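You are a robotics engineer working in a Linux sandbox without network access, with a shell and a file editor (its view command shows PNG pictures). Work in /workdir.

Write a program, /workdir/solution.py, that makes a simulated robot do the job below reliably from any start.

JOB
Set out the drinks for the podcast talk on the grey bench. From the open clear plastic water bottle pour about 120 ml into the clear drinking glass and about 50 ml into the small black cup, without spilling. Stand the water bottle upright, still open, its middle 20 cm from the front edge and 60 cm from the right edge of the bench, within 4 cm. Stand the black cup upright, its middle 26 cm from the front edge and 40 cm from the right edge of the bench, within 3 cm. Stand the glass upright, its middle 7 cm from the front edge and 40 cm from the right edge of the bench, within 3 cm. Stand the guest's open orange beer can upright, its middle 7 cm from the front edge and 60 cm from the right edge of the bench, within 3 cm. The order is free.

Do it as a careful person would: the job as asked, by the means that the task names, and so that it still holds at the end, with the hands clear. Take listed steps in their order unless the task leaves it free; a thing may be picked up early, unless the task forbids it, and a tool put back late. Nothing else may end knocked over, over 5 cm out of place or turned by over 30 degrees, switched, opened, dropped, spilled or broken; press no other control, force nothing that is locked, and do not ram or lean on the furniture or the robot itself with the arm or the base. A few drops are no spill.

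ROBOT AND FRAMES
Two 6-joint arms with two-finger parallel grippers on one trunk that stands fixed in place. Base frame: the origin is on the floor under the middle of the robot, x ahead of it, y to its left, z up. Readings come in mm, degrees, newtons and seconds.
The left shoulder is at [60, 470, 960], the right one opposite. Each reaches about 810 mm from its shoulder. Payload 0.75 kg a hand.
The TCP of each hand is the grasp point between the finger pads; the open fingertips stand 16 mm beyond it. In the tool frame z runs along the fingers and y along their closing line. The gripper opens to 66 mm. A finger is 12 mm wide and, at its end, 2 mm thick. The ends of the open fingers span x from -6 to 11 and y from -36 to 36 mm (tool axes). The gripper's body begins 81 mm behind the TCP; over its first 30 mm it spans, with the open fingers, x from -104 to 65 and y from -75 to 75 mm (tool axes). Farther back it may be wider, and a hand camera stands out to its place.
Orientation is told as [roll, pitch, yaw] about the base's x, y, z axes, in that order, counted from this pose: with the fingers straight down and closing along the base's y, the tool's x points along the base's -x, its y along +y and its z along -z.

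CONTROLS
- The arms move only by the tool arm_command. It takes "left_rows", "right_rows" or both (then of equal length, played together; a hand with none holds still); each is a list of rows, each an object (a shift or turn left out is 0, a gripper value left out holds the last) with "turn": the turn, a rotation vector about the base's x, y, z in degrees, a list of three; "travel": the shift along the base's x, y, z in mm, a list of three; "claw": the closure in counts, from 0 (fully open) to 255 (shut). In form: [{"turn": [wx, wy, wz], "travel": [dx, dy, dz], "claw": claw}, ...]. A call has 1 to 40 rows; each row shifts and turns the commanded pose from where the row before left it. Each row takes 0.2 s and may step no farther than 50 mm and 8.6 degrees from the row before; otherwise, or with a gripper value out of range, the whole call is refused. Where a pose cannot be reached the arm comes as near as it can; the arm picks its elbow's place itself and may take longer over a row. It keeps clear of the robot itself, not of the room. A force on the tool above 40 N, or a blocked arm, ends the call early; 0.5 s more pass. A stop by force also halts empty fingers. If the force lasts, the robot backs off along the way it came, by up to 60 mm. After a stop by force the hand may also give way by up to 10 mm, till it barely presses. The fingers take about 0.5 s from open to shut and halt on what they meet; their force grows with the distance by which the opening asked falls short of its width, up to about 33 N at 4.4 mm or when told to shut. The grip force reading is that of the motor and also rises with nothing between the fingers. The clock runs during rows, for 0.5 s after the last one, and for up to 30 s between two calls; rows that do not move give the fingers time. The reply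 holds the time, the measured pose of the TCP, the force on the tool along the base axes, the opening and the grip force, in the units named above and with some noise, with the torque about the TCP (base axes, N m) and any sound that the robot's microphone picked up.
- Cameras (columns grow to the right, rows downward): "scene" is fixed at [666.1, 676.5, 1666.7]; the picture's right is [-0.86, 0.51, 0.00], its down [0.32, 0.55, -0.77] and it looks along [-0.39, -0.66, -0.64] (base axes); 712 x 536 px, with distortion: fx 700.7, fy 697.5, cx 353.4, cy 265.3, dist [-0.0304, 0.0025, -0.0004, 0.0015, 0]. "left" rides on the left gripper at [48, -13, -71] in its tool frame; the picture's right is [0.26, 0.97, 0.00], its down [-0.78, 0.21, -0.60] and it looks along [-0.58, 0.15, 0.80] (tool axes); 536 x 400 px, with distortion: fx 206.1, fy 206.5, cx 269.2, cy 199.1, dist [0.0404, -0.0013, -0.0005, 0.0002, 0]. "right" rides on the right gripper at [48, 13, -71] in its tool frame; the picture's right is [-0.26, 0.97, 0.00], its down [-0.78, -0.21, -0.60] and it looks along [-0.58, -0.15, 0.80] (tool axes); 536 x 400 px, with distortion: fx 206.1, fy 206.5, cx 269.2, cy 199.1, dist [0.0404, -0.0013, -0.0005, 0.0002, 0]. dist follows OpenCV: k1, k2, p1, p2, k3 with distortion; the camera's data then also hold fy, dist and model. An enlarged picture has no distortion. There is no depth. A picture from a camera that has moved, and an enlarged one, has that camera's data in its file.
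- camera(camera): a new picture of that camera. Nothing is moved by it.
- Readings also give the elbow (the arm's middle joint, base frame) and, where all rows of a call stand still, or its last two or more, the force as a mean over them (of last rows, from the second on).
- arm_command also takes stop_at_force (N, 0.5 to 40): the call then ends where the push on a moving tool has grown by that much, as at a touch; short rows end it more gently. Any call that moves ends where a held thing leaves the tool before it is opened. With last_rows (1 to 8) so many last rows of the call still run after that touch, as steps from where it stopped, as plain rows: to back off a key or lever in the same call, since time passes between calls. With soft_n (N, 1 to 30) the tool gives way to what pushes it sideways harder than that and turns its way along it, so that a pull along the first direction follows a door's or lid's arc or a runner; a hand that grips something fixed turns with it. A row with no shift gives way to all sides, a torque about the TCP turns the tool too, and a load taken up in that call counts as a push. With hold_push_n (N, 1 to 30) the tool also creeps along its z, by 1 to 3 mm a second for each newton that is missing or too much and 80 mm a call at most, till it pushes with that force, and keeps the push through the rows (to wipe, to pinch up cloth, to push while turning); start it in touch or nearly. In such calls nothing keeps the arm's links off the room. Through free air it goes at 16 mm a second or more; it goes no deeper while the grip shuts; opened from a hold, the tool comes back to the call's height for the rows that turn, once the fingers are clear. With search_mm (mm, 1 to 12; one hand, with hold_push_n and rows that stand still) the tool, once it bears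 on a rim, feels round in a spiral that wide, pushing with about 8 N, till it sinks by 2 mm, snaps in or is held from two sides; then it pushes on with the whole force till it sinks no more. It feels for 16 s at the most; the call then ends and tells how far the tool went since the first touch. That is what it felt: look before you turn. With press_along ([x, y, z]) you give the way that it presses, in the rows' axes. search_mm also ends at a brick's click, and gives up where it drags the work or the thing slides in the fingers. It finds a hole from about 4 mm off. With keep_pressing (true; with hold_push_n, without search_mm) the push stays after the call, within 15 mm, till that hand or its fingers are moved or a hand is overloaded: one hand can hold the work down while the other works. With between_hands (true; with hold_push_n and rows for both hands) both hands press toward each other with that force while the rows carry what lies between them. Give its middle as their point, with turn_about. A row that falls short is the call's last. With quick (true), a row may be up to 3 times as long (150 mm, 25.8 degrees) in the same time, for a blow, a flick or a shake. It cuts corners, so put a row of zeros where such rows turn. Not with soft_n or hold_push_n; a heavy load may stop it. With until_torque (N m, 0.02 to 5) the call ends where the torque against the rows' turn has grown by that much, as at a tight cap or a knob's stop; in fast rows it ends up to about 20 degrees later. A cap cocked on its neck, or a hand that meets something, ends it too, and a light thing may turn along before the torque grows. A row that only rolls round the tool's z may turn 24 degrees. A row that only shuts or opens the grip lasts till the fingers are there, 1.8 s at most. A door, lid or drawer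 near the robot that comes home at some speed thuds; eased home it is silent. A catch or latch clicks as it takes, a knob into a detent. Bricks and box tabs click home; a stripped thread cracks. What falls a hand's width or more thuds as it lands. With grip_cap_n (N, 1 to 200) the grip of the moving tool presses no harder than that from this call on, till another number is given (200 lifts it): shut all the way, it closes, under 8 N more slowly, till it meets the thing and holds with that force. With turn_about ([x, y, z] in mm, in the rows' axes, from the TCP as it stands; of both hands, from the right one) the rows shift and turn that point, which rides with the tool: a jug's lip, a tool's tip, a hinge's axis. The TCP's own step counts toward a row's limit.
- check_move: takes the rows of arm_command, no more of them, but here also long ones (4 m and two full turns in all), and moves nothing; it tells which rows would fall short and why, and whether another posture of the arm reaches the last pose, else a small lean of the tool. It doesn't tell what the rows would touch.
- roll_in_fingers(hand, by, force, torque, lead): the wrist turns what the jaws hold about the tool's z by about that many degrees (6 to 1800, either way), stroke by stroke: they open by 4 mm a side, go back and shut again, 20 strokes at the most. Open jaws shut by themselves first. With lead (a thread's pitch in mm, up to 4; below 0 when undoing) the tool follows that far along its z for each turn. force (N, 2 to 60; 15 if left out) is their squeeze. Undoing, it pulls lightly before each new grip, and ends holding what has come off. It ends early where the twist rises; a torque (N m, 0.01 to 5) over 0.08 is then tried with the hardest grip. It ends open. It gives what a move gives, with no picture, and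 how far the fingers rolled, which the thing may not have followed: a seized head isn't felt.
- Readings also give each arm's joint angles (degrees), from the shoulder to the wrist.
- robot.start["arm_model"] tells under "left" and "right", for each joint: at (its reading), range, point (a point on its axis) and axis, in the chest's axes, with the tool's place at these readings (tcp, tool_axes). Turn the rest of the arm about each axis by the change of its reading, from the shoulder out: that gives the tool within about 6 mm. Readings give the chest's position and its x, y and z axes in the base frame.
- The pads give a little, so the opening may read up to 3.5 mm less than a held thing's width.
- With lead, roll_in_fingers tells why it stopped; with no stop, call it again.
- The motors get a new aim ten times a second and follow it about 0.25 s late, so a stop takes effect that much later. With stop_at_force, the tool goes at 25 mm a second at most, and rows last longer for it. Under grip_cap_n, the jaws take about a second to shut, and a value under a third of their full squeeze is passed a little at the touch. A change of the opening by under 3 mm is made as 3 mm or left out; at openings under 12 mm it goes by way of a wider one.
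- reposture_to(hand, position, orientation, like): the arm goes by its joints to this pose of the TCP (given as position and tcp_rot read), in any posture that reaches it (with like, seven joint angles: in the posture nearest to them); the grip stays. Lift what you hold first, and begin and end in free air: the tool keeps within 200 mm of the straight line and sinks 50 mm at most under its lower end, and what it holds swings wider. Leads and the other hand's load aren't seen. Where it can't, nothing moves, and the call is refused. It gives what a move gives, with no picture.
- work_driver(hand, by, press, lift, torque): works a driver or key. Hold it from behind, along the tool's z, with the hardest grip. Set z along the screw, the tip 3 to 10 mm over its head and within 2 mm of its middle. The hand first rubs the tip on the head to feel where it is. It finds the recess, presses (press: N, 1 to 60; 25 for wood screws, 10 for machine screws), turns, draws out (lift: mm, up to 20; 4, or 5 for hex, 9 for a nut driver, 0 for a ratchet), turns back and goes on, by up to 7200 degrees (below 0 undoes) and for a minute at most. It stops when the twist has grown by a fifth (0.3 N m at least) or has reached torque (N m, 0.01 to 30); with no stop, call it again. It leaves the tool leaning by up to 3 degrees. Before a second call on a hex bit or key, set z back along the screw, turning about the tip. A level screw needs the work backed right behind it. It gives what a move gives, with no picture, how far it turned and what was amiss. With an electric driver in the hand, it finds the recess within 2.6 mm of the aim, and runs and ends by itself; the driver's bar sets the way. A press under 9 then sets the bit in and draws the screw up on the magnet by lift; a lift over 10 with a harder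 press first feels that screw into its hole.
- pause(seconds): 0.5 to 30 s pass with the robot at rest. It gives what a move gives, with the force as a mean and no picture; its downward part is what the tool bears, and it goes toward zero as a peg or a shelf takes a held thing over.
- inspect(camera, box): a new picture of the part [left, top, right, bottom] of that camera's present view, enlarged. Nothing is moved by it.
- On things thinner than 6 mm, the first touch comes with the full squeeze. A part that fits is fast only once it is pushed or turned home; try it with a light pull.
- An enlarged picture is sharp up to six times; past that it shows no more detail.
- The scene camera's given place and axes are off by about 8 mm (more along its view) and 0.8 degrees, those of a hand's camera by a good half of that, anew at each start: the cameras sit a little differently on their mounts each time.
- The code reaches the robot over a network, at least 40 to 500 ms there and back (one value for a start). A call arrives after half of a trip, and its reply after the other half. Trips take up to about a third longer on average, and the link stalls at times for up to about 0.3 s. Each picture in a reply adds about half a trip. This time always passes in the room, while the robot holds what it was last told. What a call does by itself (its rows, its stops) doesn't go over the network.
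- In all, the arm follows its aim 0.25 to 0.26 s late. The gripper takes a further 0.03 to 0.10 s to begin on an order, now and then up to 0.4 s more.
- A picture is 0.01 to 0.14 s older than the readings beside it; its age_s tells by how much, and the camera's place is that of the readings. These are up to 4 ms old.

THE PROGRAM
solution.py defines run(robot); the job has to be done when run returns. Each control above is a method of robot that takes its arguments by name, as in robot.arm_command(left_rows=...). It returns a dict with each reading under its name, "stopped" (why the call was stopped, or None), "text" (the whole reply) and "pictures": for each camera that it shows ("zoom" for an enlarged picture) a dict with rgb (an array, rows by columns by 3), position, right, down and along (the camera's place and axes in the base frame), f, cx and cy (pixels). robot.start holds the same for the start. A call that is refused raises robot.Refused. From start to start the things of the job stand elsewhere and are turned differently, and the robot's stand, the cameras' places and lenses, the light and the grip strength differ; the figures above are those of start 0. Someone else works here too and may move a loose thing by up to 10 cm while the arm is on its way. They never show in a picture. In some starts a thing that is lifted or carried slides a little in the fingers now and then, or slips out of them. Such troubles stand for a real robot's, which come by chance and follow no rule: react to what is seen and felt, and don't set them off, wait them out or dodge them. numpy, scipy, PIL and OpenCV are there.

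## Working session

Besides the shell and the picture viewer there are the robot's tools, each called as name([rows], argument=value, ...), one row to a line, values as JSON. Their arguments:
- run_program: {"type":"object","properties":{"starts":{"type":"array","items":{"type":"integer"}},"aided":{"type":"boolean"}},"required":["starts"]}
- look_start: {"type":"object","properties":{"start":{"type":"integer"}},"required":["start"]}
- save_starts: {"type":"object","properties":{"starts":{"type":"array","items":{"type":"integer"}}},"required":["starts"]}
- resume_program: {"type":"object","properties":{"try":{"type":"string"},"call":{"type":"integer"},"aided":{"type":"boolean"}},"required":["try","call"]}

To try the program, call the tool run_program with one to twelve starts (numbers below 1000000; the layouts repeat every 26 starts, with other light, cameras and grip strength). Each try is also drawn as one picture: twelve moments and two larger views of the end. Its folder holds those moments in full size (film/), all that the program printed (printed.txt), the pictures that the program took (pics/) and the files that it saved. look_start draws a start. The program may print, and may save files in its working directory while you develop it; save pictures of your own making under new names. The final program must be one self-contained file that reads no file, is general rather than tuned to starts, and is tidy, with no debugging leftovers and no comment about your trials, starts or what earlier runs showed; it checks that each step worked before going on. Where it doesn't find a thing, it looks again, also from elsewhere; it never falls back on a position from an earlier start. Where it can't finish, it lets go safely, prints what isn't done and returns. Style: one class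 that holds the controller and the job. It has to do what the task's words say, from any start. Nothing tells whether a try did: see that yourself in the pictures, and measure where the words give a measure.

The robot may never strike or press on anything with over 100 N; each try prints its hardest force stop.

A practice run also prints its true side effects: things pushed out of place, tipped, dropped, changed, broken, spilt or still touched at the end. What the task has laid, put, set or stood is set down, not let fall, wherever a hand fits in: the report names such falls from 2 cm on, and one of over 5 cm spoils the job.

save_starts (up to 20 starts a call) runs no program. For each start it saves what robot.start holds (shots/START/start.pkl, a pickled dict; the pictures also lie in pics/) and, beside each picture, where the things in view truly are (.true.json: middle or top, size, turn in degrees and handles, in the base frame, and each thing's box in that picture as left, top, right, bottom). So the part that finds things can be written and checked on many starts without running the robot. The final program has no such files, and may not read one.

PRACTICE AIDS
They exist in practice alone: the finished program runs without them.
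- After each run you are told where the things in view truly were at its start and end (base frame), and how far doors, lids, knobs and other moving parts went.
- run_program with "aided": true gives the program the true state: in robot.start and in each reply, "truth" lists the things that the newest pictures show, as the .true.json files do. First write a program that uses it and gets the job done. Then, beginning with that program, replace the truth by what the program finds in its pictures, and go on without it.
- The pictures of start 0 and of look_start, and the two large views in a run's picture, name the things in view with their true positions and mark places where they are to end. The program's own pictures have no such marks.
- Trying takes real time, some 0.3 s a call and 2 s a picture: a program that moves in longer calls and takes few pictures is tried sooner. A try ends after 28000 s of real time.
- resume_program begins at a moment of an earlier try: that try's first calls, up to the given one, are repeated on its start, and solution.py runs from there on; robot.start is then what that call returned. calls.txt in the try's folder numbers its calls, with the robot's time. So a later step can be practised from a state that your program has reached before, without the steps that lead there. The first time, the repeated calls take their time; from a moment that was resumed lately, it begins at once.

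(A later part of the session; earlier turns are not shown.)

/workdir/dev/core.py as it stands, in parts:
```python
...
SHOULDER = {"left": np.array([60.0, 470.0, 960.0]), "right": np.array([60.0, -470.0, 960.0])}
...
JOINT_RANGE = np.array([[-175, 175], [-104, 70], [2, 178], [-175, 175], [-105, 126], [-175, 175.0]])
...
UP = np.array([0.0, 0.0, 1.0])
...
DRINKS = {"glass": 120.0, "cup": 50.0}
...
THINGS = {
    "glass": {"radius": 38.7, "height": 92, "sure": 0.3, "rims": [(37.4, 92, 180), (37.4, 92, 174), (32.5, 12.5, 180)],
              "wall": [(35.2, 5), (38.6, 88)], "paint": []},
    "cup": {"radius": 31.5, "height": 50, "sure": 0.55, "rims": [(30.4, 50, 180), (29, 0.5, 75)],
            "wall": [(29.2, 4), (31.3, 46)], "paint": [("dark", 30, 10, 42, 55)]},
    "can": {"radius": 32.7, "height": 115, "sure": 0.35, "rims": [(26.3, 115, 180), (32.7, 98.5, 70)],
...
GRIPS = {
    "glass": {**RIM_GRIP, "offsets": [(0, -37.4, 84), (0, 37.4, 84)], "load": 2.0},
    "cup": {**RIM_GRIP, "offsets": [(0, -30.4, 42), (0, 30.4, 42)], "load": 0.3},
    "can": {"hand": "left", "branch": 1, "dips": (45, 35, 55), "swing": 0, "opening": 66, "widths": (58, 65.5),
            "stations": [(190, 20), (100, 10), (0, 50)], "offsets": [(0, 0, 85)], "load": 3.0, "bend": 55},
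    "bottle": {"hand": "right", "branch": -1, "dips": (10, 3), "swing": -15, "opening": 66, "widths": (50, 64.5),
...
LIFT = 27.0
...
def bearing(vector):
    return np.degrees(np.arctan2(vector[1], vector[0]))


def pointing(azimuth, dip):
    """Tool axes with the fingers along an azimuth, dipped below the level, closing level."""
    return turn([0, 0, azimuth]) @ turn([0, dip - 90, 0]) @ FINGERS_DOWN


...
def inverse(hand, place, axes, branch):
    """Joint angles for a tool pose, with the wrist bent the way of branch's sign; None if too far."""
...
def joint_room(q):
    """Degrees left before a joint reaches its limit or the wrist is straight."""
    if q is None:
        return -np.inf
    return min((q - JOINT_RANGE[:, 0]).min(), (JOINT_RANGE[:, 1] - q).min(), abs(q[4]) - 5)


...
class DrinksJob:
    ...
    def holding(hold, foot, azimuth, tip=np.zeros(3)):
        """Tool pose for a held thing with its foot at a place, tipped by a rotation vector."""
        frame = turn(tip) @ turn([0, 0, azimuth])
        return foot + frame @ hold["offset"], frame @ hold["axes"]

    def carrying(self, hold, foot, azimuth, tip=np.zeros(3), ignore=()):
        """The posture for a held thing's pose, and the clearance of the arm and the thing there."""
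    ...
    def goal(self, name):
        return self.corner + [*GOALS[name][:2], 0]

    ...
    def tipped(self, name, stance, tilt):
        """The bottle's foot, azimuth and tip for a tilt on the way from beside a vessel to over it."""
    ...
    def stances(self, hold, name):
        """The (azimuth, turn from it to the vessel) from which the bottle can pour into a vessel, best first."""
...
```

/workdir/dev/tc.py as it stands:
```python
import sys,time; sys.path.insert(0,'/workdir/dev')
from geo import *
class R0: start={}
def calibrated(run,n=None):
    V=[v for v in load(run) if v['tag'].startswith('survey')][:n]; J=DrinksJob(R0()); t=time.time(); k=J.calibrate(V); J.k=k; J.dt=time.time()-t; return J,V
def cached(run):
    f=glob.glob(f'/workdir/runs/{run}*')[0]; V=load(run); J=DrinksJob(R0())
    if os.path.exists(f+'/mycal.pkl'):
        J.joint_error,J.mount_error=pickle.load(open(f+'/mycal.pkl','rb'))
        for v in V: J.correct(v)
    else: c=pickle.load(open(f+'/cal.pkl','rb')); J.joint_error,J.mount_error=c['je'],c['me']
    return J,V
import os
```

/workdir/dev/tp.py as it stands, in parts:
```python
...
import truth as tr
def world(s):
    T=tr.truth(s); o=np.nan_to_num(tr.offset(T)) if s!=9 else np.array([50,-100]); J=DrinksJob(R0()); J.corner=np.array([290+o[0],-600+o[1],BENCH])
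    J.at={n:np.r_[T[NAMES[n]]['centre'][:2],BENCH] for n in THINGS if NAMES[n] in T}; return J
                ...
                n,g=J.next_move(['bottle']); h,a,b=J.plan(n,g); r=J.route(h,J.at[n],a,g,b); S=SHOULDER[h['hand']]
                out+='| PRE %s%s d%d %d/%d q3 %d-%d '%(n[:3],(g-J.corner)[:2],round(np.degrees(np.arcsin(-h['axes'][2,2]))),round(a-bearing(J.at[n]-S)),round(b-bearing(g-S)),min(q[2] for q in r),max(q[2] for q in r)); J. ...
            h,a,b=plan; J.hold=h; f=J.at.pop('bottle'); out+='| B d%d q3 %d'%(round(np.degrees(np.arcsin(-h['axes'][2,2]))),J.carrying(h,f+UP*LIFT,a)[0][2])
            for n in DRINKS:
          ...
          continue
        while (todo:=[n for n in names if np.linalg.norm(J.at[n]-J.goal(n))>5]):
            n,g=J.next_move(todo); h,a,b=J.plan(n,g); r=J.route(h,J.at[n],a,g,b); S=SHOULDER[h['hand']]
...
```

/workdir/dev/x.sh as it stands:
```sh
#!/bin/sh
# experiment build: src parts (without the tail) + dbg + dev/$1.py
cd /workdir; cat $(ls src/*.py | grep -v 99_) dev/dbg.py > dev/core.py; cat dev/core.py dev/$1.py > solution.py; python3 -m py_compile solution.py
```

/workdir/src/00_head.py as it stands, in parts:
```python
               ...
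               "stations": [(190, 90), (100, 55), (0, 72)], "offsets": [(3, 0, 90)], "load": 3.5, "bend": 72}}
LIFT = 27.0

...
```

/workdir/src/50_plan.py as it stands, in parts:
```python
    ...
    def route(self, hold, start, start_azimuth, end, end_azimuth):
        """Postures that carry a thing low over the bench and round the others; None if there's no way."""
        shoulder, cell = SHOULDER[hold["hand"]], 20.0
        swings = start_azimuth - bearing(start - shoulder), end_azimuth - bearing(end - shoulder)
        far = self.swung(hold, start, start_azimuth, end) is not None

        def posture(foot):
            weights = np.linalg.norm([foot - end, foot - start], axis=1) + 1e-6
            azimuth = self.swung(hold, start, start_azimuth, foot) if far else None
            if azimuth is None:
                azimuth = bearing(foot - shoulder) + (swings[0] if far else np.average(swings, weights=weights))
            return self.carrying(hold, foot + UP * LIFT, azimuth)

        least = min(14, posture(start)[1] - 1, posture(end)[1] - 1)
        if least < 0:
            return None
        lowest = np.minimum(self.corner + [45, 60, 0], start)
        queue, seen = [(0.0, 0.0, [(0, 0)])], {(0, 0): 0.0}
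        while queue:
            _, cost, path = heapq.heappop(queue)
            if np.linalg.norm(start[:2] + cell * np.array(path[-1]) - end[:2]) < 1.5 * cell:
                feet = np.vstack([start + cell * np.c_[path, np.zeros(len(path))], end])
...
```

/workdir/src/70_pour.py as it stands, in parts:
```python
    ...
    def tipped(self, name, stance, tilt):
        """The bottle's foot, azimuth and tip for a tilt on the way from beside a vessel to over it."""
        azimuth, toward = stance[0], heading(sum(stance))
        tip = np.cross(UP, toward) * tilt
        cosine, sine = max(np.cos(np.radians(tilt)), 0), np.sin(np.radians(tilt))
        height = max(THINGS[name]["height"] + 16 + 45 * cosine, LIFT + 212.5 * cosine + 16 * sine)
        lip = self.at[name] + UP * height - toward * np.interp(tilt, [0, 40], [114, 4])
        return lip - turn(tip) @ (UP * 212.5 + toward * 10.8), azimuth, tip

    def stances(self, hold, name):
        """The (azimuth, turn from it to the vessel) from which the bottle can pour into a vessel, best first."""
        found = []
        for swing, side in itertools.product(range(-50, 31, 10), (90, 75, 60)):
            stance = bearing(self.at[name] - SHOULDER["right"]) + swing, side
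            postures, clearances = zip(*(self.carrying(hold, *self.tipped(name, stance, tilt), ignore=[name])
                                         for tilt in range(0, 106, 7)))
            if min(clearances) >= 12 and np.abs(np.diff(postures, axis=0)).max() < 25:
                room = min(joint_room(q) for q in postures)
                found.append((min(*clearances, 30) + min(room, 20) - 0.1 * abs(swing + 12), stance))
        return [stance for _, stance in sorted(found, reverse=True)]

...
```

```bash
cd /workdir && cat > dev/t2.py <<'EOF'
from tp import *
for s in (0,2,15,7):
  J=world(s); J.at={'glass':J.goal('glass'),'cup':J.goal('cup'),'can':J.at['can']}
  h={**GRIPS['bottle'],'name':'bottle','offset':np.array([3,0,90.]),'axes':pointing(0,10)}
  for n in ('glass','cup'):
    print(s,n)
    for side in (105,90,75,60,45):
      o=''
      for sw in range(-50,51,10):
        st=bearing(J.at[n]-SHOULDER['right'])+sw,side
        R=[J.carrying(h,*J.tipped(n,st,t),ignore=[n]) for t in range(0,106,7)]; c=np.array([r[1] for r in R])
        if np.isinf(c.min()):
            t=7*c.argmin(); q=inverse('right',*J.holding(h,*J.tipped(n,st,t)),-1); k=np.argmin(np.r_[np.minimum(q-JOINT_RANGE[:,0],JOINT_RANGE[:,1]-q),abs(q[4])-5]) if q is not None else 9
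            o+=' %4s@%-3d   '%('J%d'%(k+1),t)
        else: o+=' %4d@%-3d%3d'%(c.min(),7*c.argmin(),min(joint_room(r[0]) for r in R))
      print('  %3d'%side,o)
EOF
cd dev; python3 t2.py
```

```text
0 glass
  105    -7@70  14   -7@70  19   -7@70  24   -7@70  26   -7@70  27   -7@70  26   -7@70  24  -20@56  21  -34@49  17  -34@49  13   -8@56   8
   90     8@42  18    8@42  26    8@42  25    8@42  25    8@42  26    8@42  31    8@42  38    8@42  44   -4@56  41  -32@56  34  -34@49  27
   75    18@42   7   18@42   9   18@42   7   18@42   7   18@42  11   18@42  14   18@42  15   18@42  19   18@42  27   10@49  30  -20@56  23
   60    J5@98       J6@105      J6@105      J6@98       J6@91       J7@35       J7@56       J7@77       J7@91       26@35   5   25@49  17
   45    J5@91       J5@98       J6@105      J6@91       J7@14       J4@35       J4@56       J4@70       J4@77       J4@91       J4@98    
0 cup
  105   -42@56  21  -36@84  26  -36@84  30  -36@84  21  -36@84  18  -37@84  21  -62@84  27  -81@84  24  -94@91  17 -102@91   9   J2@77    
   90   -48@91  24  -24@105 30  -14@84  32  -14@84  24  -14@84  20  -14@84  21  -23@84  26  -50@84  33  -72@84  32  -89@84  26  -99@91  15
   75   -23@84   7  -18@84   8   -8@84  10   10@91  13   11@84  14   11@84  10   11@84  12   -7@84  17  -37@84  21  -62@84  27  -81@84  20
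   60    J5@98       J6@105      J6@98       J6@98       J6@98       J7@28       J7@42       J7@70       J7@84       J7@98      -50@84  10
   45    J5@91       J5@98       J6@98       J6@91       J6@77       J7@21       J4@49       J4@63       J4@70       J4@84       J4@91    
2 glass
  105    -5@70   6   -7@70   5   -7@70   6   -7@70   9   -7@70  13   -7@70  17   -7@70  15   -7@70  12  -28@56   8  -34@49   5   J5@98    
   90     8@42   6    8@42  10    8@42   7    8@42   7    8@42  10    8@42  15    8@42  22    8@42  28    8@42  31  -11@56  25  -34@49  20
   75    J5@91        3@0    5   16@14   4   J7@14       J7@35       18@42   7   18@42   9   18@42  25   18@42  27   18@42  22    4@49  16
   60    J5@0        J5@91       J6@105      J6@98       J6@35       J4@56       J4@77       26@35   6   26@35   5   26@35  16   26@35  12
   45    J5@0        J5@0        J5@0        J6@98       J6@28       J4@42       J4@63       J4@77       J4@84       J4@91       J4@105   
2 cup
  105   -57@63  13  -38@49  17  -36@84  21  -36@84  24  -36@84  25  -36@84  27  -43@84  26  -66@84  24  -85@84  21  -97@91  17 -102@91  13
   90   -56@84  20  -43@91  29  -18@105 34  -14@84  27  -14@84  25  -14@84  28  -14@84  33  -29@84  40  -55@84  43  -76@84  38  -91@91  30
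   75   -25@98  12  -23@84  15  -13@84  16   -4@84  18   11@84  16   11@84  14   11@84  18   11@84  24  -14@84  28  -43@84  34  -66@84  27
   60    J5@105     -30@84   5   J6@105      J6@105      J6@98       J7@35       J7@49       J7@70       J7@91       J7@105     -29@84  12
   45    J5@91       J5@105      J6@105      J6@98       J6@84       J7@28       J4@49       J4@63       J4@77       J4@84       J4@98    
15 glass
  105    -3@42   9   -3@70   9   -7@70  10   -7@70  13   -7@70  17   -7@70  19   -7@70  17   -7@70  14   -7@70  10  -20@56   6   J5@105   
   90     8@42   9    8@42  13    8@42  10    8@42  10    8@42  13    8@42  18    8@42  25    8@42  31    8@42  33    8@42  28   -4@56  22
   75    J5@98       18@42   9   18@42   5   J6@105      J6@105      18@42  11   18@42  10   18@42  22   18@42  29   18@42  24   18@42  18
   60    J5@84       J5@98       J6@105      J7@0        J4@28       J6@70       J7@70       J4@91       J7@105      26@35  13   26@35  14
   45    J5@0        J5@91       J5@98       J6@98       J4@21       J4@42       J4@63       J4@77       J4@84       J4@91       J4@105   
15 cup
  105   -65@70  16  -52@56  21  -36@84  24  -36@84  24  -36@84  22  -36@84  26  -36@84  30  -49@84  28  -72@84  24  -88@84  20  -99@91  13
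   90   -56@84  22  -56@84  31  -38@98  34  -14@84  26  -14@84  24  -14@84  26  -14@84  31  -14@84  37  -36@84  40  -61@84  34  -81@84  28
   75   -28@98  13  -23@84  13  -23@84  14  -13@84  17    0@84  16   11@84  13   11@84  16   11@84  22    8@84  25  -22@84  32  -49@84  28
   60    J5@105      J6@105      J6@105      J6@105      J6@98       J7@35       J7@49       J7@70       J7@84       J7@105      -7@84  11
   45    J5@91       J5@98       J6@98       J6@91       J6@84       J7@28       J4@49       J4@63       J4@77       J4@84       J4@98    
7 glass
  105    -4@70  15   -7@70  20   -7@70  24   -7@70  26   -7@70  27   -7@70  27   -7@70  25   -7@70  22  -21@56  18  -34@49  14  -34@49   9
   90     8@42  18    8@42  27    8@42  27    8@42  26    8@42  26    8@42  31    8@42  37    8@42  45    8@42  42   -5@56  35  -32@56  27
   75    18@42   7   18@42   9   18@42   8   18@42   7   18@42  11   18@42  14   18@42  16   18@42  18   18@42  26   18@42  31   10@49  24
   60    J5@98       J6@105      J6@105      J6@98       J6@91       J7@35       J7@56       J7@77       J7@91       26@35   4   26@35  16
   45    J5@91       J5@98       J6@105      J6@91       J7@14       J4@35       J4@56       J4@70       J4@77       J4@91       J4@98    
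7 cup
  105   -54@63  23  -38@49  29  -36@84  29  -36@84  20  -36@84  16  -36@84  18  -45@84  25  -69@84  20  -86@84  13   J2@91      J10@0     
   90   -56@84  22  -41@98  28  -15@105 31  -14@84  22  -14@84  18  -14@84  19  -14@84  24  -32@84  31  -58@84  29  -78@84  21  J10@0     
   75   -23@98   4  -23@84   6  -13@84   7   -3@84  10   11@84  13   11@84   8   11@84  10   11@84  15  -17@84  18  -45@84  26  -69@84  11
   60    J5@98       J6@98       J6@98       J6@98       J6@91       J7@28       J7@42       J7@70       J7@84       J7@98      -32@84  10
   45    J5@84       J5@98       J6@91       J6@84       J6@70       J7@21       J4@49       J4@63       J4@70       J4@84       J4@91    
```

```bash
cd /workdir && python3 - <<'EOF'
def sub(f,a,b,n=1):
    s=open('src/'+f).read(); assert s.count(a)>=1,(f,a); open('src/'+f,'w').write(s.replace(a,b,n))
sub('70_pour.py','itertools.product(range(-50, 31, 10), (90, 75, 60))','itertools.product(range(-30, 36, 5), (80, 75, 70))')
sub('70_pour.py','max(THINGS[name]["height"] + 16 + 45 * cosine, LIFT','max(74, THINGS[name]["height"] + 16 + 45 * cosine, LIFT')
sub('70_pour.py','min(*clearances, 30) + min(room, 20) - 0.1 * abs(swing + 12)','min(*clearances, 20) + 0.5 * min(room, 20) - 0.1 * abs(swing)')
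EOF
sh dev/x.sh e18; (python3 dev/tp.py $(seq 0 12) > /tmp/a.txt 2>&1 &  python3 dev/tp.py $(seq 13 25) > /tmp/b.txt 2>&1; wait); cat /tmp/a.txt /tmp/b.txt | sed 's/^\([0-9]*\) .*| B /\1 /'
```

```text
0 d10 q3 90 g #0/33 5/75 v259/20 c #0/11 -10/75 v259/42| can d45 s+0 0/0 q90  4s
1 d10 q3 89 g #0/26 30/70 v259/20 c #0/15 20/75 v379/42| can d45 s+0 0/0 q63  3s
2 d10 q3 108 g #0/21 30/70 v259/20 c #0/14 15/70 v339/42| can d45 s+0 0/0 q71  3s
3 d10 q3 84 g #0/26 30/70 v259/20 c #0/15 20/75 v379/42| can d45 s+0 0/0 q63  3s
4 d10 q3 90 g #0/34 5/75 v259/20 c #0/6 15/70 v259/42| can d45 s+0 0/0 q90  7s
5 d10 q3 86 g #0/33 5/75 v259/20 c #0/11 -10/75 v259/42| can d45 s+0 0/0 q90  5s
6 d10 q3 92 g #0/23 30/70 v259/20 c #0/15 15/75 v259/42FAIL no way back 3s
7 d10 q3 90 g #0/35 5/75 v259/20 c #0/9 -10/75 v339/42| can d45 s+0 0/0 q69  5s
8 d10 q3 76 g #0/33 5/75 v259/20 c #0/11 -10/75 v259/42| can d45 s+0 0/0 q90  4s
9 d10 q3 88 g #0/33 35/70 v259/20 c #0/13 20/75 v459/42| can d45 s+0 0/0 q52  4s
10 d10 q3 74 g #0/33 5/75 v259/20 c #0/11 -10/75 v259/42| can d45 s+0 0/0 q90  5s
11 d10 q3 104 g #0/23 30/70 v259/20 c #0/15 15/75 v259/42FAIL no way back 3s
12 d10 q3 95 g #0/26 30/70 v259/20 c #0/15 20/75 v379/42| can d45 s+0 0/0 q63  4s
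13 d10 q3 95 g #0/23 30/70 v259/20 c #0/15 15/75 v259/42FAIL no way back 3s
14 d10 q3 95FAIL no stance glass 23 2s
15 d10 q3 111 g #0/22 30/70 v259/20 c #0/15 15/75 v419/39| can d45 s+0 0/0 q40  6s
16 d10 q3 103 g #0/23 30/70 v259/20 c #0/15 15/75 v259/42FAIL no way back 4s
17 d10 q3 87 g #0/31 20/75 v259/20 c #0/13 15/75 v299/42| can d45 s+0 0/0 q78  4s
18 d10 q3 88 g #0/23 30/70 v259/20 c #0/15 15/75 v259/42FAIL no way back 3s
19 d10 q3 90 g #0/35 5/75 v259/20 c #0/9 -10/75 v339/42| can d45 s+0 0/0 q69  5s
20 d10 q3 98 g #0/23 30/70 v259/20 c #0/15 15/75 v259/42FAIL no way back 5s
21 d10 q3 100 g #0/23 30/70 v259/20 c #0/15 15/75 v259/42FAIL no way back 3s
22 d10 q3 94 g #0/21 30/70 v259/20 c #0/14 15/70 v339/42| can d45 s+0 0/0 q71  4s
23 d10 q3 74 g #0/33 5/75 v259/20 c #0/11 -10/75 v259/42| can d45 s+0 0/0 q90  4s
24 d10 q3 90 g #0/33 5/75 v259/20 c #0/11 -10/75 v259/42| can d45 s+0 0/0 q90  5s
25 d10 q3 90 g #0/33 5/75 v259/20 c #0/11 -10/75 v259/42| can d45 s+0 0/0 q90  5s
```

```bash
cd /workdir && cat > dev/t3.py <<'EOF'
from tp import *
J=world(6); J.at={'glass':J.goal('glass'),'cup':J.goal('cup'),'can':J.at['can']}
h={**GRIPS['bottle'],'name':'bottle','offset':np.array([3,0,90.]),'axes':pointing(0,10)}; S=SHOULDER['right']
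for n in DRINKS:
  for st in J.stances(h,n)[:6]:
    e=J.tipped(n,st,0)[0]-UP*LIFT; print(n,np.array(st),(e-J.corner)[:2],'swing %.0f'%(st[0]-bearing(e-S)),J.carrying(h,e+UP*LIFT,st[0]))
for sw in (-15,0,15,30):
  print('swing',sw,'  y:',list(range(280,621,20)))
  for x in range(380,59,-30):
    print('%3d'%x,' '.join('%4s'%('--' if np.isinf(c) else '%d'%c) for y in range(280,621,20) for f in [J.corner+[x,y,0]] for c in [J.carrying(h,f+UP*LIFT,bearing(f-S)+sw)[1]]))
EOF
cd dev; python3 t3.py
```

```text
glass [71.3 70. ] [167.5 322.1] swing 49 (array([ -8.3,  -0.1, 130.2, -91.1, -75.7,  50.9]), np.float64(48.56008064689083))
glass [61.3 75. ] [160.3 313.9] swing 40 (array([ -8.3,  -6.6, 137.9, -84.1, -68.2,  49.3]), np.float64(48.758759543173845))
glass [76.3 70. ] [173.9 330.8] swing 53 (array([ -6.9,   3.4, 125.7, -93.6, -78.5,  51.9]), np.float64(46.746909708809824))
glass [66.3 75. ] [167.5 322.1] swing 44 (array([ -7.5,  -2.8, 133.6, -87.1, -71.3,  50.2]), np.float64(48.75875954317385))
glass [71.3 75. ] [173.9 330.8] swing 48 (array([ -6.4,   0.8, 129.2, -89.9, -74.2,  51.1]), np.float64(46.746909708809824))
glass [76.3 75. ] [179.5 340.2] swing 52 (array([ -5.1,   4.2, 124.7, -92.6, -77.1,  52.2]), np.float64(36.5909973373967))
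cup [41.6 75. ] [315.8 288.4] swing 29 (array([ -3.3,   9.9, 116.6, -68.3, -48.4,  49.3]), np.float64(51.904170336511925))
cup [41.6 70. ] [305.9 283.9] swing 29 (array([ -4.1,   8.4, 118.8, -68.5, -49.2,  48.8]), np.float64(58.30417020741038))
cup [21.6 70. ] [263.4 275.2] swing 9 (array([  5.2,  -4.1, 135.1, -29.5, -34.2,  22.2]), np.float64(58.30417020741015))
cup [11.6 75. ] [252.5 275.4] swing -1 (array([ 13.1,  -6.7, 138.1,   2.9, -31.4,  -2.2]), np.float64(58.30417020741015))
cup [36.6 75. ] [305.9 283.9] swing 24 (array([ -2. ,   6.6, 121.3, -61.3, -44.4,  44.6]), np.float64(58.30417020741015))
cup [26.6 70. ] [274.3 276. ] swing 15 (array([  1.9,  -1.3, 131.7, -42.5, -37.5,  31.5]), np.float64(58.30417020741015))
swing -15   y: [280, 300, 320, 340, 360, 380, 400, 420, 440, 460, 480, 500, 520, 540, 560, 580, 600, 620]
380   -7   -7   -7   -7   -7   -7   -7   -7   -7   -7   -7   -7   -7   -7   -7   -7   -7   -7
350   22   22   22   21   14   14   14   14   14   14   20   22   22   22   22   22   22   22
320   52   49   36   21    8    0   -3    0    8   14   19   30   39   46   48   51   52   52
290   57   40   21    3  -13  -27  -33  -27  -13    3   21   23   26   33   41   49   52   57
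260   56   36   16   -3  -23  -43  -55  -43  -23   -3   16   20   22   25   33   42   52   56
230   40   31   21    3  -13  -27  -33  -27  -13    3   13   18   20   24   29   37   48   58
200   25   16   12   11    8    0   -6   -7   -2    4   12   13   18   23   31   38   47   58
170   20   13   11    7   -4  -19  -27  -27  -27  -22   -9    5   14   21   32   42   51   58
140   25   15    7    6   -3  -19  -27  -27  -27  -27  -23   -5   11   12   21   34   50   58
110   30   17    9    1  -14  -26  -30  -26  -25  -26  -17   -3   11   11   16   29   45   58
 80   34   23    9  -10  -29  -48  -60  -48  -29  -10    2    6    9   12   18   30   45   58
swing 0   y: [280, 300, 320, 340, 360, 380, 400, 420, 440, 460, 480, 500, 520, 540, 560, 580, 600, 620]
380   -7   -7   -7   -7   -7   -7   -7   -7   -7   -7   -7   -8   -8   -9   -9  -10  -10   --
350   22   22   22   22   22   15   14   14   14   14   15   21   20   20   19   19   18   18
320   52   52   36   21    8    0   -3    0    8   14   14   18   29   43   48   48   48   47
290   58   40   21    3  -13  -27  -33  -27  -13    3   16   22   26   29   34   41   47   49
260   56   36   16   -3  -23  -43  -55  -43  -23   -3   16   21   21   21   23   28   36   46
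230   51   39   21    3  -13  -27  -33  -27  -13    3   15   17   18   19   21   22   27   36
200   41   29   19   13    8    0   -3    0    0    5   12   12   13   17   18   21   24   31
170   40   28   19   10    6    1  -12  -23  -27  -22   -9    3   12   13   18   21   24   30
140   41   27   14    7    6    0  -17  -27  -27  -27  -27  -16    1   12   17   22   27   32
110   40   26   16    1  -14  -26  -30  -26  -27  -27  -27  -22   -4   11   17   28   34   39
 80   44   27    9  -10  -29  -48  -60  -48  -29  -16  -17  -10    2   11   13   25   40   49
swing 15   y: [280, 300, 320, 340, 360, 380, 400, 420, 440, 460, 480, 500, 520, 540, 560, 580, 600, 620]
380   -7   -7   -7   -8   -9  -10  -10  -11  -11  -12  -12  -13  -13  -13  -14  -14  -14  -15
350   22   22   21   21   20   19   17   14   14   14   14   16   16   15   15   15   14   14
320   52   52   36   21    8    0   -3    0    8   14   14   14   20   33   45   44   44   44
290   58   40   21    3  -13  -27  -33  -27  -13    3   14   14   20   32   47   51   51   52
260   56   36   16   -3  -23  -43  -55  -43  -23   -3   16   21   28   33   35   38   44   48
230   58   40   21    3  -13  -27  -33  -27  -13    3   21   26   25   24   24   26   30   37
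200   58   51   36   21    8    0   -3    0    8   11   13   15   16   18   19   21   22   26
170   58   45   31   18    9    6    6   -2  -10  -12   -7    3   12   12   16   18   21   22
140   51   37   24   15    7    1    0  -15  -27  -27  -27  -16    0   12   12   18   19   21
110   50   33   18    1  -14  -26  -30  -26  -27  -27  -27  -27  -12    6   12   16   19   21
 80   45   28    9  -10  -29  -48  -60  -48  -29  -27  -27  -27  -13    4   13   18   21   23
swing 30   y: [280, 300, 320, 340, 360, 380, 400, 420, 440, 460, 480, 500, 520, 540, 560, 580, 600, 620]
380  -11  -12  -12  -13  -13  -14  -14  -15  -15  -15  -15  -15  -17  -18  -19  -20  -21  -22
350   17   17   16   16   15   15   15   14   14   14   14   12   11   10    9    8    7    6
320   47   47   36   21    8    0   -3    0    8   14   14   14   20   32   38   37   36   35
290   58   40   21    3  -13  -27  -33  -27  -13    3   14   14   15   25   40   57   58   58
260   56   36   16   -3  -23  -43  -55  -43  -23   -3   14   14   17   27   41   57   58   58
230   58   40   21    3  -13  -27  -33  -27  -13    3   21   22   27   36   49   53   52   52
200   58   52   36   21    8    0   -3    0    8   11   12   15   22   34   37   37   40   46
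170   58   55   41   30   20   11    7    6    6    6    7   11   13   21   24   26   28   32
140   58   46   32   20    9    1    0    1   -9  -18  -18  -10    3   12   15   19   22   24
110   50   33   18    1  -14  -26  -30  -26  -20  -27  -27  -27  -12    6   12   15   18   21
 80   49   29    9  -10  -29  -48  -60  -48  -29  -27  -27  -27  -17    2   12   13   18   21
```

```bash
cd /workdir && python3 - <<'EOF'
def sub(f,a,b,n=1):
    s=open(f).read(); assert s.count(a)>=1,(f,a); open(f,'w').write(s.replace(a,b,n))
sub('src/00_head.py','LIFT = 27.0','LIFT = 32.0')
sub('src/50_plan.py','least = min(14,','least = min(10,')
sub('src/50_plan.py','SHOULDER[hold["hand"]], 20.0','SHOULDER[hold["hand"]], 16.0')
sub('dev/tp.py',"J.at[n]=g\n    except","J.at[n]=g+np.r_[rng.uniform(-11,11,2),0]\n    except")
sub('dev/tp.py',"J.goal(n))>5]","J.goal(n))>16]")
sub('dev/tp.py',"def world","rng=np.random.default_rng(int(os.environ.get('SEED',0)))\ndef world")
EOF
sh dev/x.sh e18; for k in 0 1; do (SEED=$k python3 dev/tp.py $(seq 0 25) > /tmp/a$k.txt 2>&1 &) ; done; sleep 200; cat /tmp/a0.txt /tmp/a1.txt | grep -c can; cat /tmp/a0.txt /tmp/a1.txt | grep 'FAIL\|Error\|#[1-4]'
```

```text
52
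```

run_program(starts=[56,32], aided=true)

```text
start 56: the program ran to its end; ended at 165 s after 120 calls; force stops 0; side effects: none; picture: runs/028_start56/film.png
truly, at the start (base frame, mm): water bottle middle [622.0, 48.0, 1021.0], turned -151.0 degrees; glass middle [569.0, -159.0, 961.0], turned 9.0 degrees; mixing cup middle [402.0, -166.0, 940.0], turned 85.0 degrees; open beer can middle [408.0, 256.0, 972.0], turned 44.0 degrees; face towel middle [521.0, -426.0, 918.0], its own corners [[366.0, -267.0, 918.0], [363.0, -570.0, 921.0], [667.0, -578.0, 918.0], [669.0, -276.0, 918.0]], 100% lying open; green spray bottle trigger middle [678.0, 524.0, 1105.0], turned to -0.0 degrees (shut 0.0, open 20.0); green spray bottle middle [647.0, 513.0, 1032.0], turned -160.0 degrees; hair dryer middle [667.0, 318.0, 942.0], turned -90.0 degrees
truly, at the end (base frame, mm): water bottle middle [622.0, 48.0, 1021.0], turned -151.0 degrees; glass middle [370.0, -194.0, 961.0], turned 22.0 degrees; mixing cup middle [548.0, -199.0, 940.0], turned 70.0 degrees; open beer can middle [408.0, 256.0, 972.0], turned 44.0 degrees; lid middle [550.0, 130.0, 921.0], turned -90.0 degrees; face towel middle [521.0, -426.0, 918.0], its own corners [[366.0, -267.0, 918.0], [363.0, -570.0, 921.0], [667.0, -578.0, 918.0], [669.0, -276.0, 918.0]], 100% lying open
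truly, parts that move: green spray bottle trigger turns from 0 (shut) to 20 (open) degrees: -0 at the start, -0 to -0 on the way, -0 at the end; towel warmer door turns from 0 (shut) to 88 (open) degrees: -0 at the start, -0 to -0 on the way, -0 at the end; UV steriliser power key slides from 0 (shut) to 2 (open) mm: -0 at the start, -0 to -0 on the way, -0 at the end; UV steriliser door turns from 0 (shut) to 88 (open) degrees: -0 at the start, -0 to -0 on the way, -0 at the end; towel warmer power key slides from 0 (shut) to 2 (open) mm: -0 at the start, -0 to -0 on the way, -0 at the end; hair dryer switch slides from 0 (shut) to 12 (open) mm: 0 at the start, 0 to 0 on the way, 0 at the end; stock cabinet top drawer slides from 0 (shut) to 430 (open) mm: 0 at the start, 0 to 0 on the way, 0 at the end
Traceback (most recent call last):
  File "solution.py", line 1181, in run
    try: body(d)
         ~~~~^^^
  File "solution.py", line 1189, in body
    if d.unserved(): d.serve()
                     ~~~~~~~^^
  File "solution.py", line 1097, in serve
    self.carry(*self.next_move(["bottle"]))
                ~~~~~~~~~~~~~~^^^^^^^^^^^^
  File "solution.py", line 846, in next_move
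    raise RuntimeError(f"there is no clear way to move the {' or the '.join(names)}")
RuntimeError: there is no clear way to move the bottle

start 32: the program ran to its end; ended at 362 s after 275 calls; force stops 0; side effects: none; picture: runs/028_start32/film.png
truly, at the start (base frame, mm): water bottle middle [572.0, -99.0, 1021.0], turned 20.0 degrees; glass middle [551.0, -244.0, 961.0], turned -179.0 degrees; mixing cup middle [418.0, -251.0, 940.0], turned -95.0 degrees; open beer can middle [342.0, 142.0, 972.0], turned -87.0 degrees; green spray bottle trigger middle [628.0, 474.0, 1105.0], turned to -0.0 degrees (shut 0.0, open 20.0); green spray bottle middle [598.0, 463.0, 1032.0], turned -160.0 degrees; face towel middle [471.0, -476.0, 918.0], its own corners [[316.0, -317.0, 918.0], [313.0, -620.0, 921.0], [617.0, -628.0, 918.0], [619.0, -326.0, 918.0]], 100% lying open; hair dryer middle [617.0, 268.0, 942.0], turned -90.0 degrees; cutting comb middle [615.0, 600.0, 917.0], turned 0.0 degrees; neck brush middle [700.0, 525.0, 980.0], turned -90.0 degrees; desk microphone middle [600.0, 745.0, 1022.0], turned -90.0 degrees; hair dryer switch middle [612.0, 227.0, 968.0], slid to 0.0 (shut 0.0, open 12.0); towel warmer door middle [691.0, -445.0, 1062.0], turned to -0.0 degrees (shut 0.0, open 88.0)
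truly, at the end (base frame, mm): water bottle middle [441.0, -53.0, 1021.0], turned 29.0 degrees; glass middle [311.0, -252.0, 961.0], turned -162.0 degrees; mixing cup middle [498.0, -254.0, 940.0], turned -133.0 degrees; open beer can middle [308.0, -45.0, 972.0], turned -104.0 degrees; lid middle [500.0, 80.0, 921.0], turned -90.0 degrees; face towel middle [471.0, -476.0, 918.0], its own corners [[316.0, -317.0, 918.0], [313.0, -620.0, 921.0], [617.0, -628.0, 918.0], [619.0, -326.0, 918.0]], 100% lying open; hair dryer middle [617.0, 268.0, 942.0], turned -90.0 degrees
truly, parts that move: green spray bottle trigger turns from 0 (shut) to 20 (open) degrees: -0 at the start, -0 to -0 on the way, -0 at the end; hair dryer switch slides from 0 (shut) to 12 (open) mm: 0 at the start, 0 to 0 on the way, 0 at the end; towel warmer door turns from 0 (shut) to 88 (open) degrees: -0 at the start, -0 to -0 on the way, -0 at the end; towel warmer power key slides from 0 (shut) to 2 (open) mm: -0 at the start, -0 to -0 on the way, -0 at the end; UV steriliser power key slides from 0 (shut) to 2 (open) mm: -0 at the start, -0 to -0 on the way, -0 at the end; UV steriliser door turns from 0 (shut) to 88 (open) degrees: -0 at the start, -0 to -0 on the way, -0 at the end; stock cabinet top drawer slides from 0 (shut) to 430 (open) mm: 0 at the start, 0 to 0 on the way, 0 at the end
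{'glass': array([ 1., -3.]), 'cup': array([-2., -5.]), 'bottle': array([ 2., -6.]), 'can': array([-3.,  2.])} {'glass': np.float64(146.1594181649332), 'cup': np.float64(51.889706584113654)}
```

```bash
cd /workdir; grep -A200 'PICK bottle' runs/028_start32/log.txt | grep -v 'search\|repost\| move r' | cut -c1-160 | head -100; tail -22 runs/028_start56/log.txt | grep search | cut -c1-150
```

```text
PICK bottle [ 3.  0. 90.] dip 10.0 az 20.96
#104 grip r 0 -> 57.0 33.0 [ 572.5  -95.5 1003.4]
PICKED True
   truth bottle [574.0, -99.0, 1056.0] tilt 1 yaw 19.0 [949.0, 1163.0]
TRANSPORTED True [ 397.4 -340.6  915. ]
   truth bottle [399.0, -343.0, 1055.0] tilt 0 yaw 60.0 [948.0, 1162.0]
POUR glass stance [61.1 75. ] swing 20 vantage [-68.8  15.3  84.7 -13.4  19.4  14.2]
   water v 39 h 22.75 step 0.007 second 0.004 ml 34
#110 t155.5 tip glass 40.0 -> 39.8 True lip [ -5.1  -0.4 208.1] poured 0 R 480 w 57.0
   fit ['right', 'left'] v 41 off [ 2.8 -0.  84.9] lean [-0.9  0.8 -0. ] mid err [-2.8  3.6  3.6] tilt 38.7 39
#113 t157.7 tip glass 40.0 -> 40.0 True lip [ -3.4   0.6 206.5] poured 0 R 480 w 57.0
   water v 42 h 43.00 step 0.007 second 0.006 ml 104
   fit ['right', 'left'] v 44 off [ 2.6 -0.  84.9] lean [-1.5  0.7 -0. ] mid err [-3.2  3.6  3.3] tilt 39.5 41
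#118 t162.5 tip glass 46.0 -> 46.0 True lip [ -3.8  -0.3 193.2] poured 0 R 479 w 57.0
   water v 45 h 21.75 step 0.006 second 0.005 ml 31
   fit ['right', 'left'] v 47 off [ 3.  -0.  85.5] lean [-0.7  0.  -0. ] mid err [-3.6  3.2  2.6] tilt 46.9 47
#123 t169.7 tip glass 52.0 -> 51.8 True lip [ -4.4  -0.1 175.3] poured 0 R 478 w 57.0
   water v 48 h 51.50 step 0.006 second 0.004 ml 135
   fit ['right', 'left'] v 50 off [ 3.4 -0.  85.7] lean [-0.8 -0.1 -0. ] mid err [-3.5  3.1  2.9] tilt 51.7 52
#128 t174.5 tip glass 57.8 -> 57.9 True lip [ -4.4  -0.1 158.9] poured 0 R 476 w 57.0
   water v 51 h 68.50 step 0.007 second 0.004 ml 199
   fit ['right', 'left'] v 53 off [ 3.4  0.  85.9] lean [-0.8 -0.3 -0. ] mid err [-3.2  3.9  2.4] tilt 57.9 58
#133 t182.5 tip glass 63.8 -> 63.9 True lip [ -2.6  -0.2 140. ] poured 0 R 468 w 57.0
   water v 54 h 22.00 step 0.008 second 0.006 ml 32
   fit ['right', 'left'] v 56 off [ 3.2  0.  85.3] lean [-1.5  0.4 -0. ] mid err [-3.8  3.3  2.5] tilt 63.0 64
#138 t187.4 tip glass 69.8 -> 69.7 True lip [ -4.7   0.3 124.2] poured 0 R 449 w 57.0
   water v 57 h 56.25 step 0.008 second 0.006 ml 153
   fit ['right', 'left'] v 59 off [ 2.8  0.  85.3] lean [-1.1  0.8  0. ] mid err [-3.5  4.1  1.7] tilt 70.2 71
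#143 t194.0 tip glass 74.0 -> 74.5 True lip [ -4.   -1.5 122.8] poured 0 R 419 w 57.0
   water v 60 h 68.50 step 0.007 second 0.006 ml 199
   fit ['right', 'left'] v 62 off [ 3.6  0.  85.7] lean [-1.7  0.1 -0. ] mid err [-4.   3.2  1.9] tilt 74.2 75
#148 t199.8 tip glass 77.1 -> 76.9 True lip [ -3.4   0.4 117.1] poured 0 R 395 w 57.0
   water v 63 h 69.00 step 0.007 second 0.004 ml 201
   fit ['right', 'left'] v 65 off [ 3.6  0.  86.3] lean [-2.1  0.4 -0. ] mid err [-3.7  2.6  1.6] tilt 76.6 78
#153 t205.4 tip glass 78.8 -> 78.8 True lip [ -4.5  -0.3 117.9] poured 0 R 366 w 57.0
   water v 66 h 69.25 step 0.006 second 0.006 ml 202
   fit ['right', 'left'] v 68 off [ 3.6  0.  87.3] lean [-1.3  0.4 -0. ] mid err [-2.9  2.1  1.2] tilt 79.7 81
#158 t209.7 tip glass 80.3 -> 80.5 True lip [ -4.2   0.4 116.1] poured 0 R 335 w 57.0
   water v 69 h 69.25 step 0.009 second 0.004 ml 202
   fit ['right', 'left'] v 71 off [ 3.6  0.  87.3] lean [-1.6  0.4 -0. ] mid err [-3.   2.4  1.2] tilt 80.2 81
#163 t214.6 tip glass 81.7 -> 81.6 True lip [ -3.3  -0.3 114.8] poured 0 R 312 w 57.0
   water v 72 h 19.25 step 0.013 second 0.008 ml 22
   fit ['right', 'left'] v 74 off [ 3.6  0.  86.9] lean [-1.3  0.4 -0. ] mid err [-2.7  2.8  1.2] tilt 81.9 83
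#168 t219.4 tip glass 82.8 -> 82.9 True lip [ -3.5  -0.1 115.6] poured 0 R 284 w 57.0
   water v 75 h 24.75 step 0.022 second 0.010 ml 41
   fit ['right', 'left'] v 77 off [ 3.4  0.  86.1] lean [-1.2  0.8  0. ] mid err [-3.6  3.6  1.3] tilt 83.1 84
#173 t224.1 tip glass 84.2 -> 84.4 True lip [ -4.2  -0.9 111.9] poured 40 R 251 w 57.0
   water v 78 h 31.25 step 0.040 second 0.013 ml 63
   fit ['right', 'left'] v 80 off [ 3.6  0.  87.1] lean [-2.1  0.7 -0. ] mid err [-3.2  2.6  1.4] tilt 83.7 85
#178 t229.4 tip glass 85.7 -> 85.8 True lip [ -4.3   1.  113.2] poured 63 R 220 w 57.0
   water v 81 h 44.25 step 0.040 second 0.004 ml 109
   fit ['right', 'left'] v 83 off [ 4.   0.  86.9] lean [-1.9  0.5 -0. ] mid err [-3.6  2.6  2.1] tilt 86.1 88
#183 t233.7 tip glass 86.2 -> 86.5 True lip [ -4.1   0.5 113.5] poured 109 R 203 w 57.0
   water v 84 h 52.00 step 0.013 second 0.012 ml 137
   fit ['right', 'left'] v 86 off [ 3.8  0.  87.5] lean [-1.9  0.5 -0. ] mid err [-2.5  2.   1.3] tilt 86.5 88
#188 t238.1 tip glass 86.9 -> 86.9 True lip [ -4.2   0.  110.3] poured 109 R 195 w 57.0
   water v 87 h 54.50 step 0.054 second 0.010 ml 146
#191 t247.4 tip glass 0.0 -> -0.8 True lip [-117.1    0.3  246.3] poured 146 R 0 w 57.0
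TRANSPORTED True [ 550.6 -370.1  915. ]
   truth bottle [553.0, -372.0, 1051.0] tilt 1 yaw 39.0 [943.0, 1159.0]
POUR cup stance [40.9 75. ] swing 15 vantage [ -53.8   39.4   47.1  -16.6   40.7 -104.3]
   water v 88 h 3.75 step 1.116 second 0.000 ml 2
#197 t261.6 tip cup 71.9 -> 72.4 True lip [ -3.   -0.2 111.6] poured 0 R 434 w 57.0
   fit ['right', 'left'] v 90 off [ 4.2  0.  86.3] lean [-0.7  0.1 -0. ] mid err [-3.4  3.4  2. ] tilt 73.7 74
#200 t264.4 tip cup 83.9 -> 84.1 True lip [-3.7 -0.3 71.5] poured 0 R 259 w 57.0
   water v 91 h 3.50 step 0.996 second 0.000 ml 1
   fit ['right', 'left'] v 93 off [ 4.8  0.  87.3] lean [-0.5  0.3 -0. ] mid err [-3.   2.7  1.4] tilt 84.3 84
#205 t269.2 tip cup 85.3 -> 85.4 True lip [-3.7  0.9 72.6] poured 1 R 229 w 57.0
   water v 94 h 3.50 step 0.983 second 0.015 ml 1
   fit ['right', 'left'] v 96 off [ 4.   0.  85.9] lean [-0.5  0.3 -0. ] mid err [-3.5  3.   1. ] tilt 85.5 86
#210 t274.0 tip cup 86.6 -> 86.9 True lip [-4.2  0.3 73.7] poured 1 R 196 w 57.0
   water v 97 h 3.50 step 0.852 second 0.002 ml 1
   fit ['right', 'left'] v 99 off [ 4.2  0.  87.7] lean [-0.5  0.3 -0. ] mid err [-2.6  1.5  1.5] tilt 86.9 87
#215 t278.8 tip cup 88.0 -> 87.7 True lip [-3.8  0.2 73.6] poured 1 R 178 w 57.0
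   water v 100 h 3.75 step 0.884 second 0.016 ml 2
   fit ['right', 'left'] v 102 off [ 3.6  0.  85.7] lean [-0.4  0.4 -0. ] mid err [-2.9  3.8  1.3] tilt 87.8 88
#220 t283.6 tip cup 88.8 -> 89.3 True lip [-5.9 -2.1 75.6] poured 1 R 141 w 57.0
   water v 103 h 9.25 step 0.669 second 0.288 ml 14
   fit ['right', 'left'] v 105 off [ 3.6  0.  85.7] lean [-0.4  0.4 -0. ] mid err [-4.   4.3  0.5] tilt 89.4 90
#225 t288.5 tip cup 90.5 -> 90.5 True lip [-4.   0.8 73.7] poured 14 R 118 w 57.0
   water v 106 h 16.50 step 1.050 second 0.152 ml 32
   fit ['right', 'left'] v 108 off [ 3.8  0.  87.5] lean [-0.5  0.5 -0. ] mid err [-3.1  2.4  0.9] tilt 90.3 91
#230 t293.0 tip cup 91.1 -> 91.4 True lip [-3.8 -0.7 74.5] poured 32 R 99 w 57.0
   water v 109 h 24.75 step 0.297 second 0.026 ml 52
#233 t302.8 tip cup 0.0 -> 0.3 True lip [-112.9   -1.2  242.4] poured 52 R 484 w 57.0
TRANSPORTED True [437. -48. 915.]
   truth bottle [440.0, -51.0, 1055.0] tilt 1 yaw 32.0 [948.0, 1163.0]
   fit ['right'] v 110 off [ 3.4  0.  85.3] lean [-0.5  0.1 -0. ] mid err [-2.7  3.2  3.3] tilt 0.9 1
#240 grip r 66 -> 66.1 0.0 [ 440.2  -47.  1003.3]
PUT bottle [438.5 -48.9 915. ]
   truth bottle [441.0, -53.0, 1021.0] tilt 0 yaw 29.0 [915.0, 1128.0]
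PICK can [ 0.  0. 85.] dip 45.0 az -49.58
#254 t333.5 move l 1 [ 293.   196.4 1080.7] miss [-0.8  2.3  0.2] [ 0.2 -0.3  0.2] q [-50. -27. 123.   1.  39.  -1.] w 66.1 F7
#258 t337.0 move l 3 [ 341.2  139.2 1050. ] miss [-0.8 -0.5 -0.8] [-0.1  0.2 -0.4] q [-50. -11. 115.  -1.  30.   1.] w 66.1 F10
#259 t339.6 move l 1 [ 341.2  139.2 1000. ] miss [ 0.8 -1.  -0.5] [ 0.2  0.3 -0.3] q [-49.  -7. 122.  -1.  21.   1.] w 66.1 F8
#260 grip l 0 -> 62.3 32.1 [342.4 138.1 999.3]
#261 t342.9 move l 1 [ 341.2  139.2 1031.5] miss [ 1.3 -1.5  7. ] [-0.7 -0.9  0. ] q [-50. -10. 117.   1.  27.  -1.] w 62.3 F12
PICKED True
   truth can [343.0, 141.0, 1012.0] tilt 1 yaw -88.0 [953.0, 1070.0]
#264 t347.8 move l 2 [ 307.   -48.  1031.5] miss [-1.  -0.7  0.3] [-0.2 -0.1 -0.2] q [-65.  16.  86.  -0.  33.   0.] w 60.9 F10
   search can v41 n3 r8 [407.2 257.6] 0.74 err [-0.8  1.6]
   search bottle v41 n3 r8 [626.8  48.4] 0.47 err [4.8 0.4]
   search cup v41 n3 r8 [ 549.9 -200.1] 0.96 err [ 1.9 -1.1]
   search glass v41 n3 r8 [ 370.8 -194.3] 0.54 err [ 0.8 -0.3]
```

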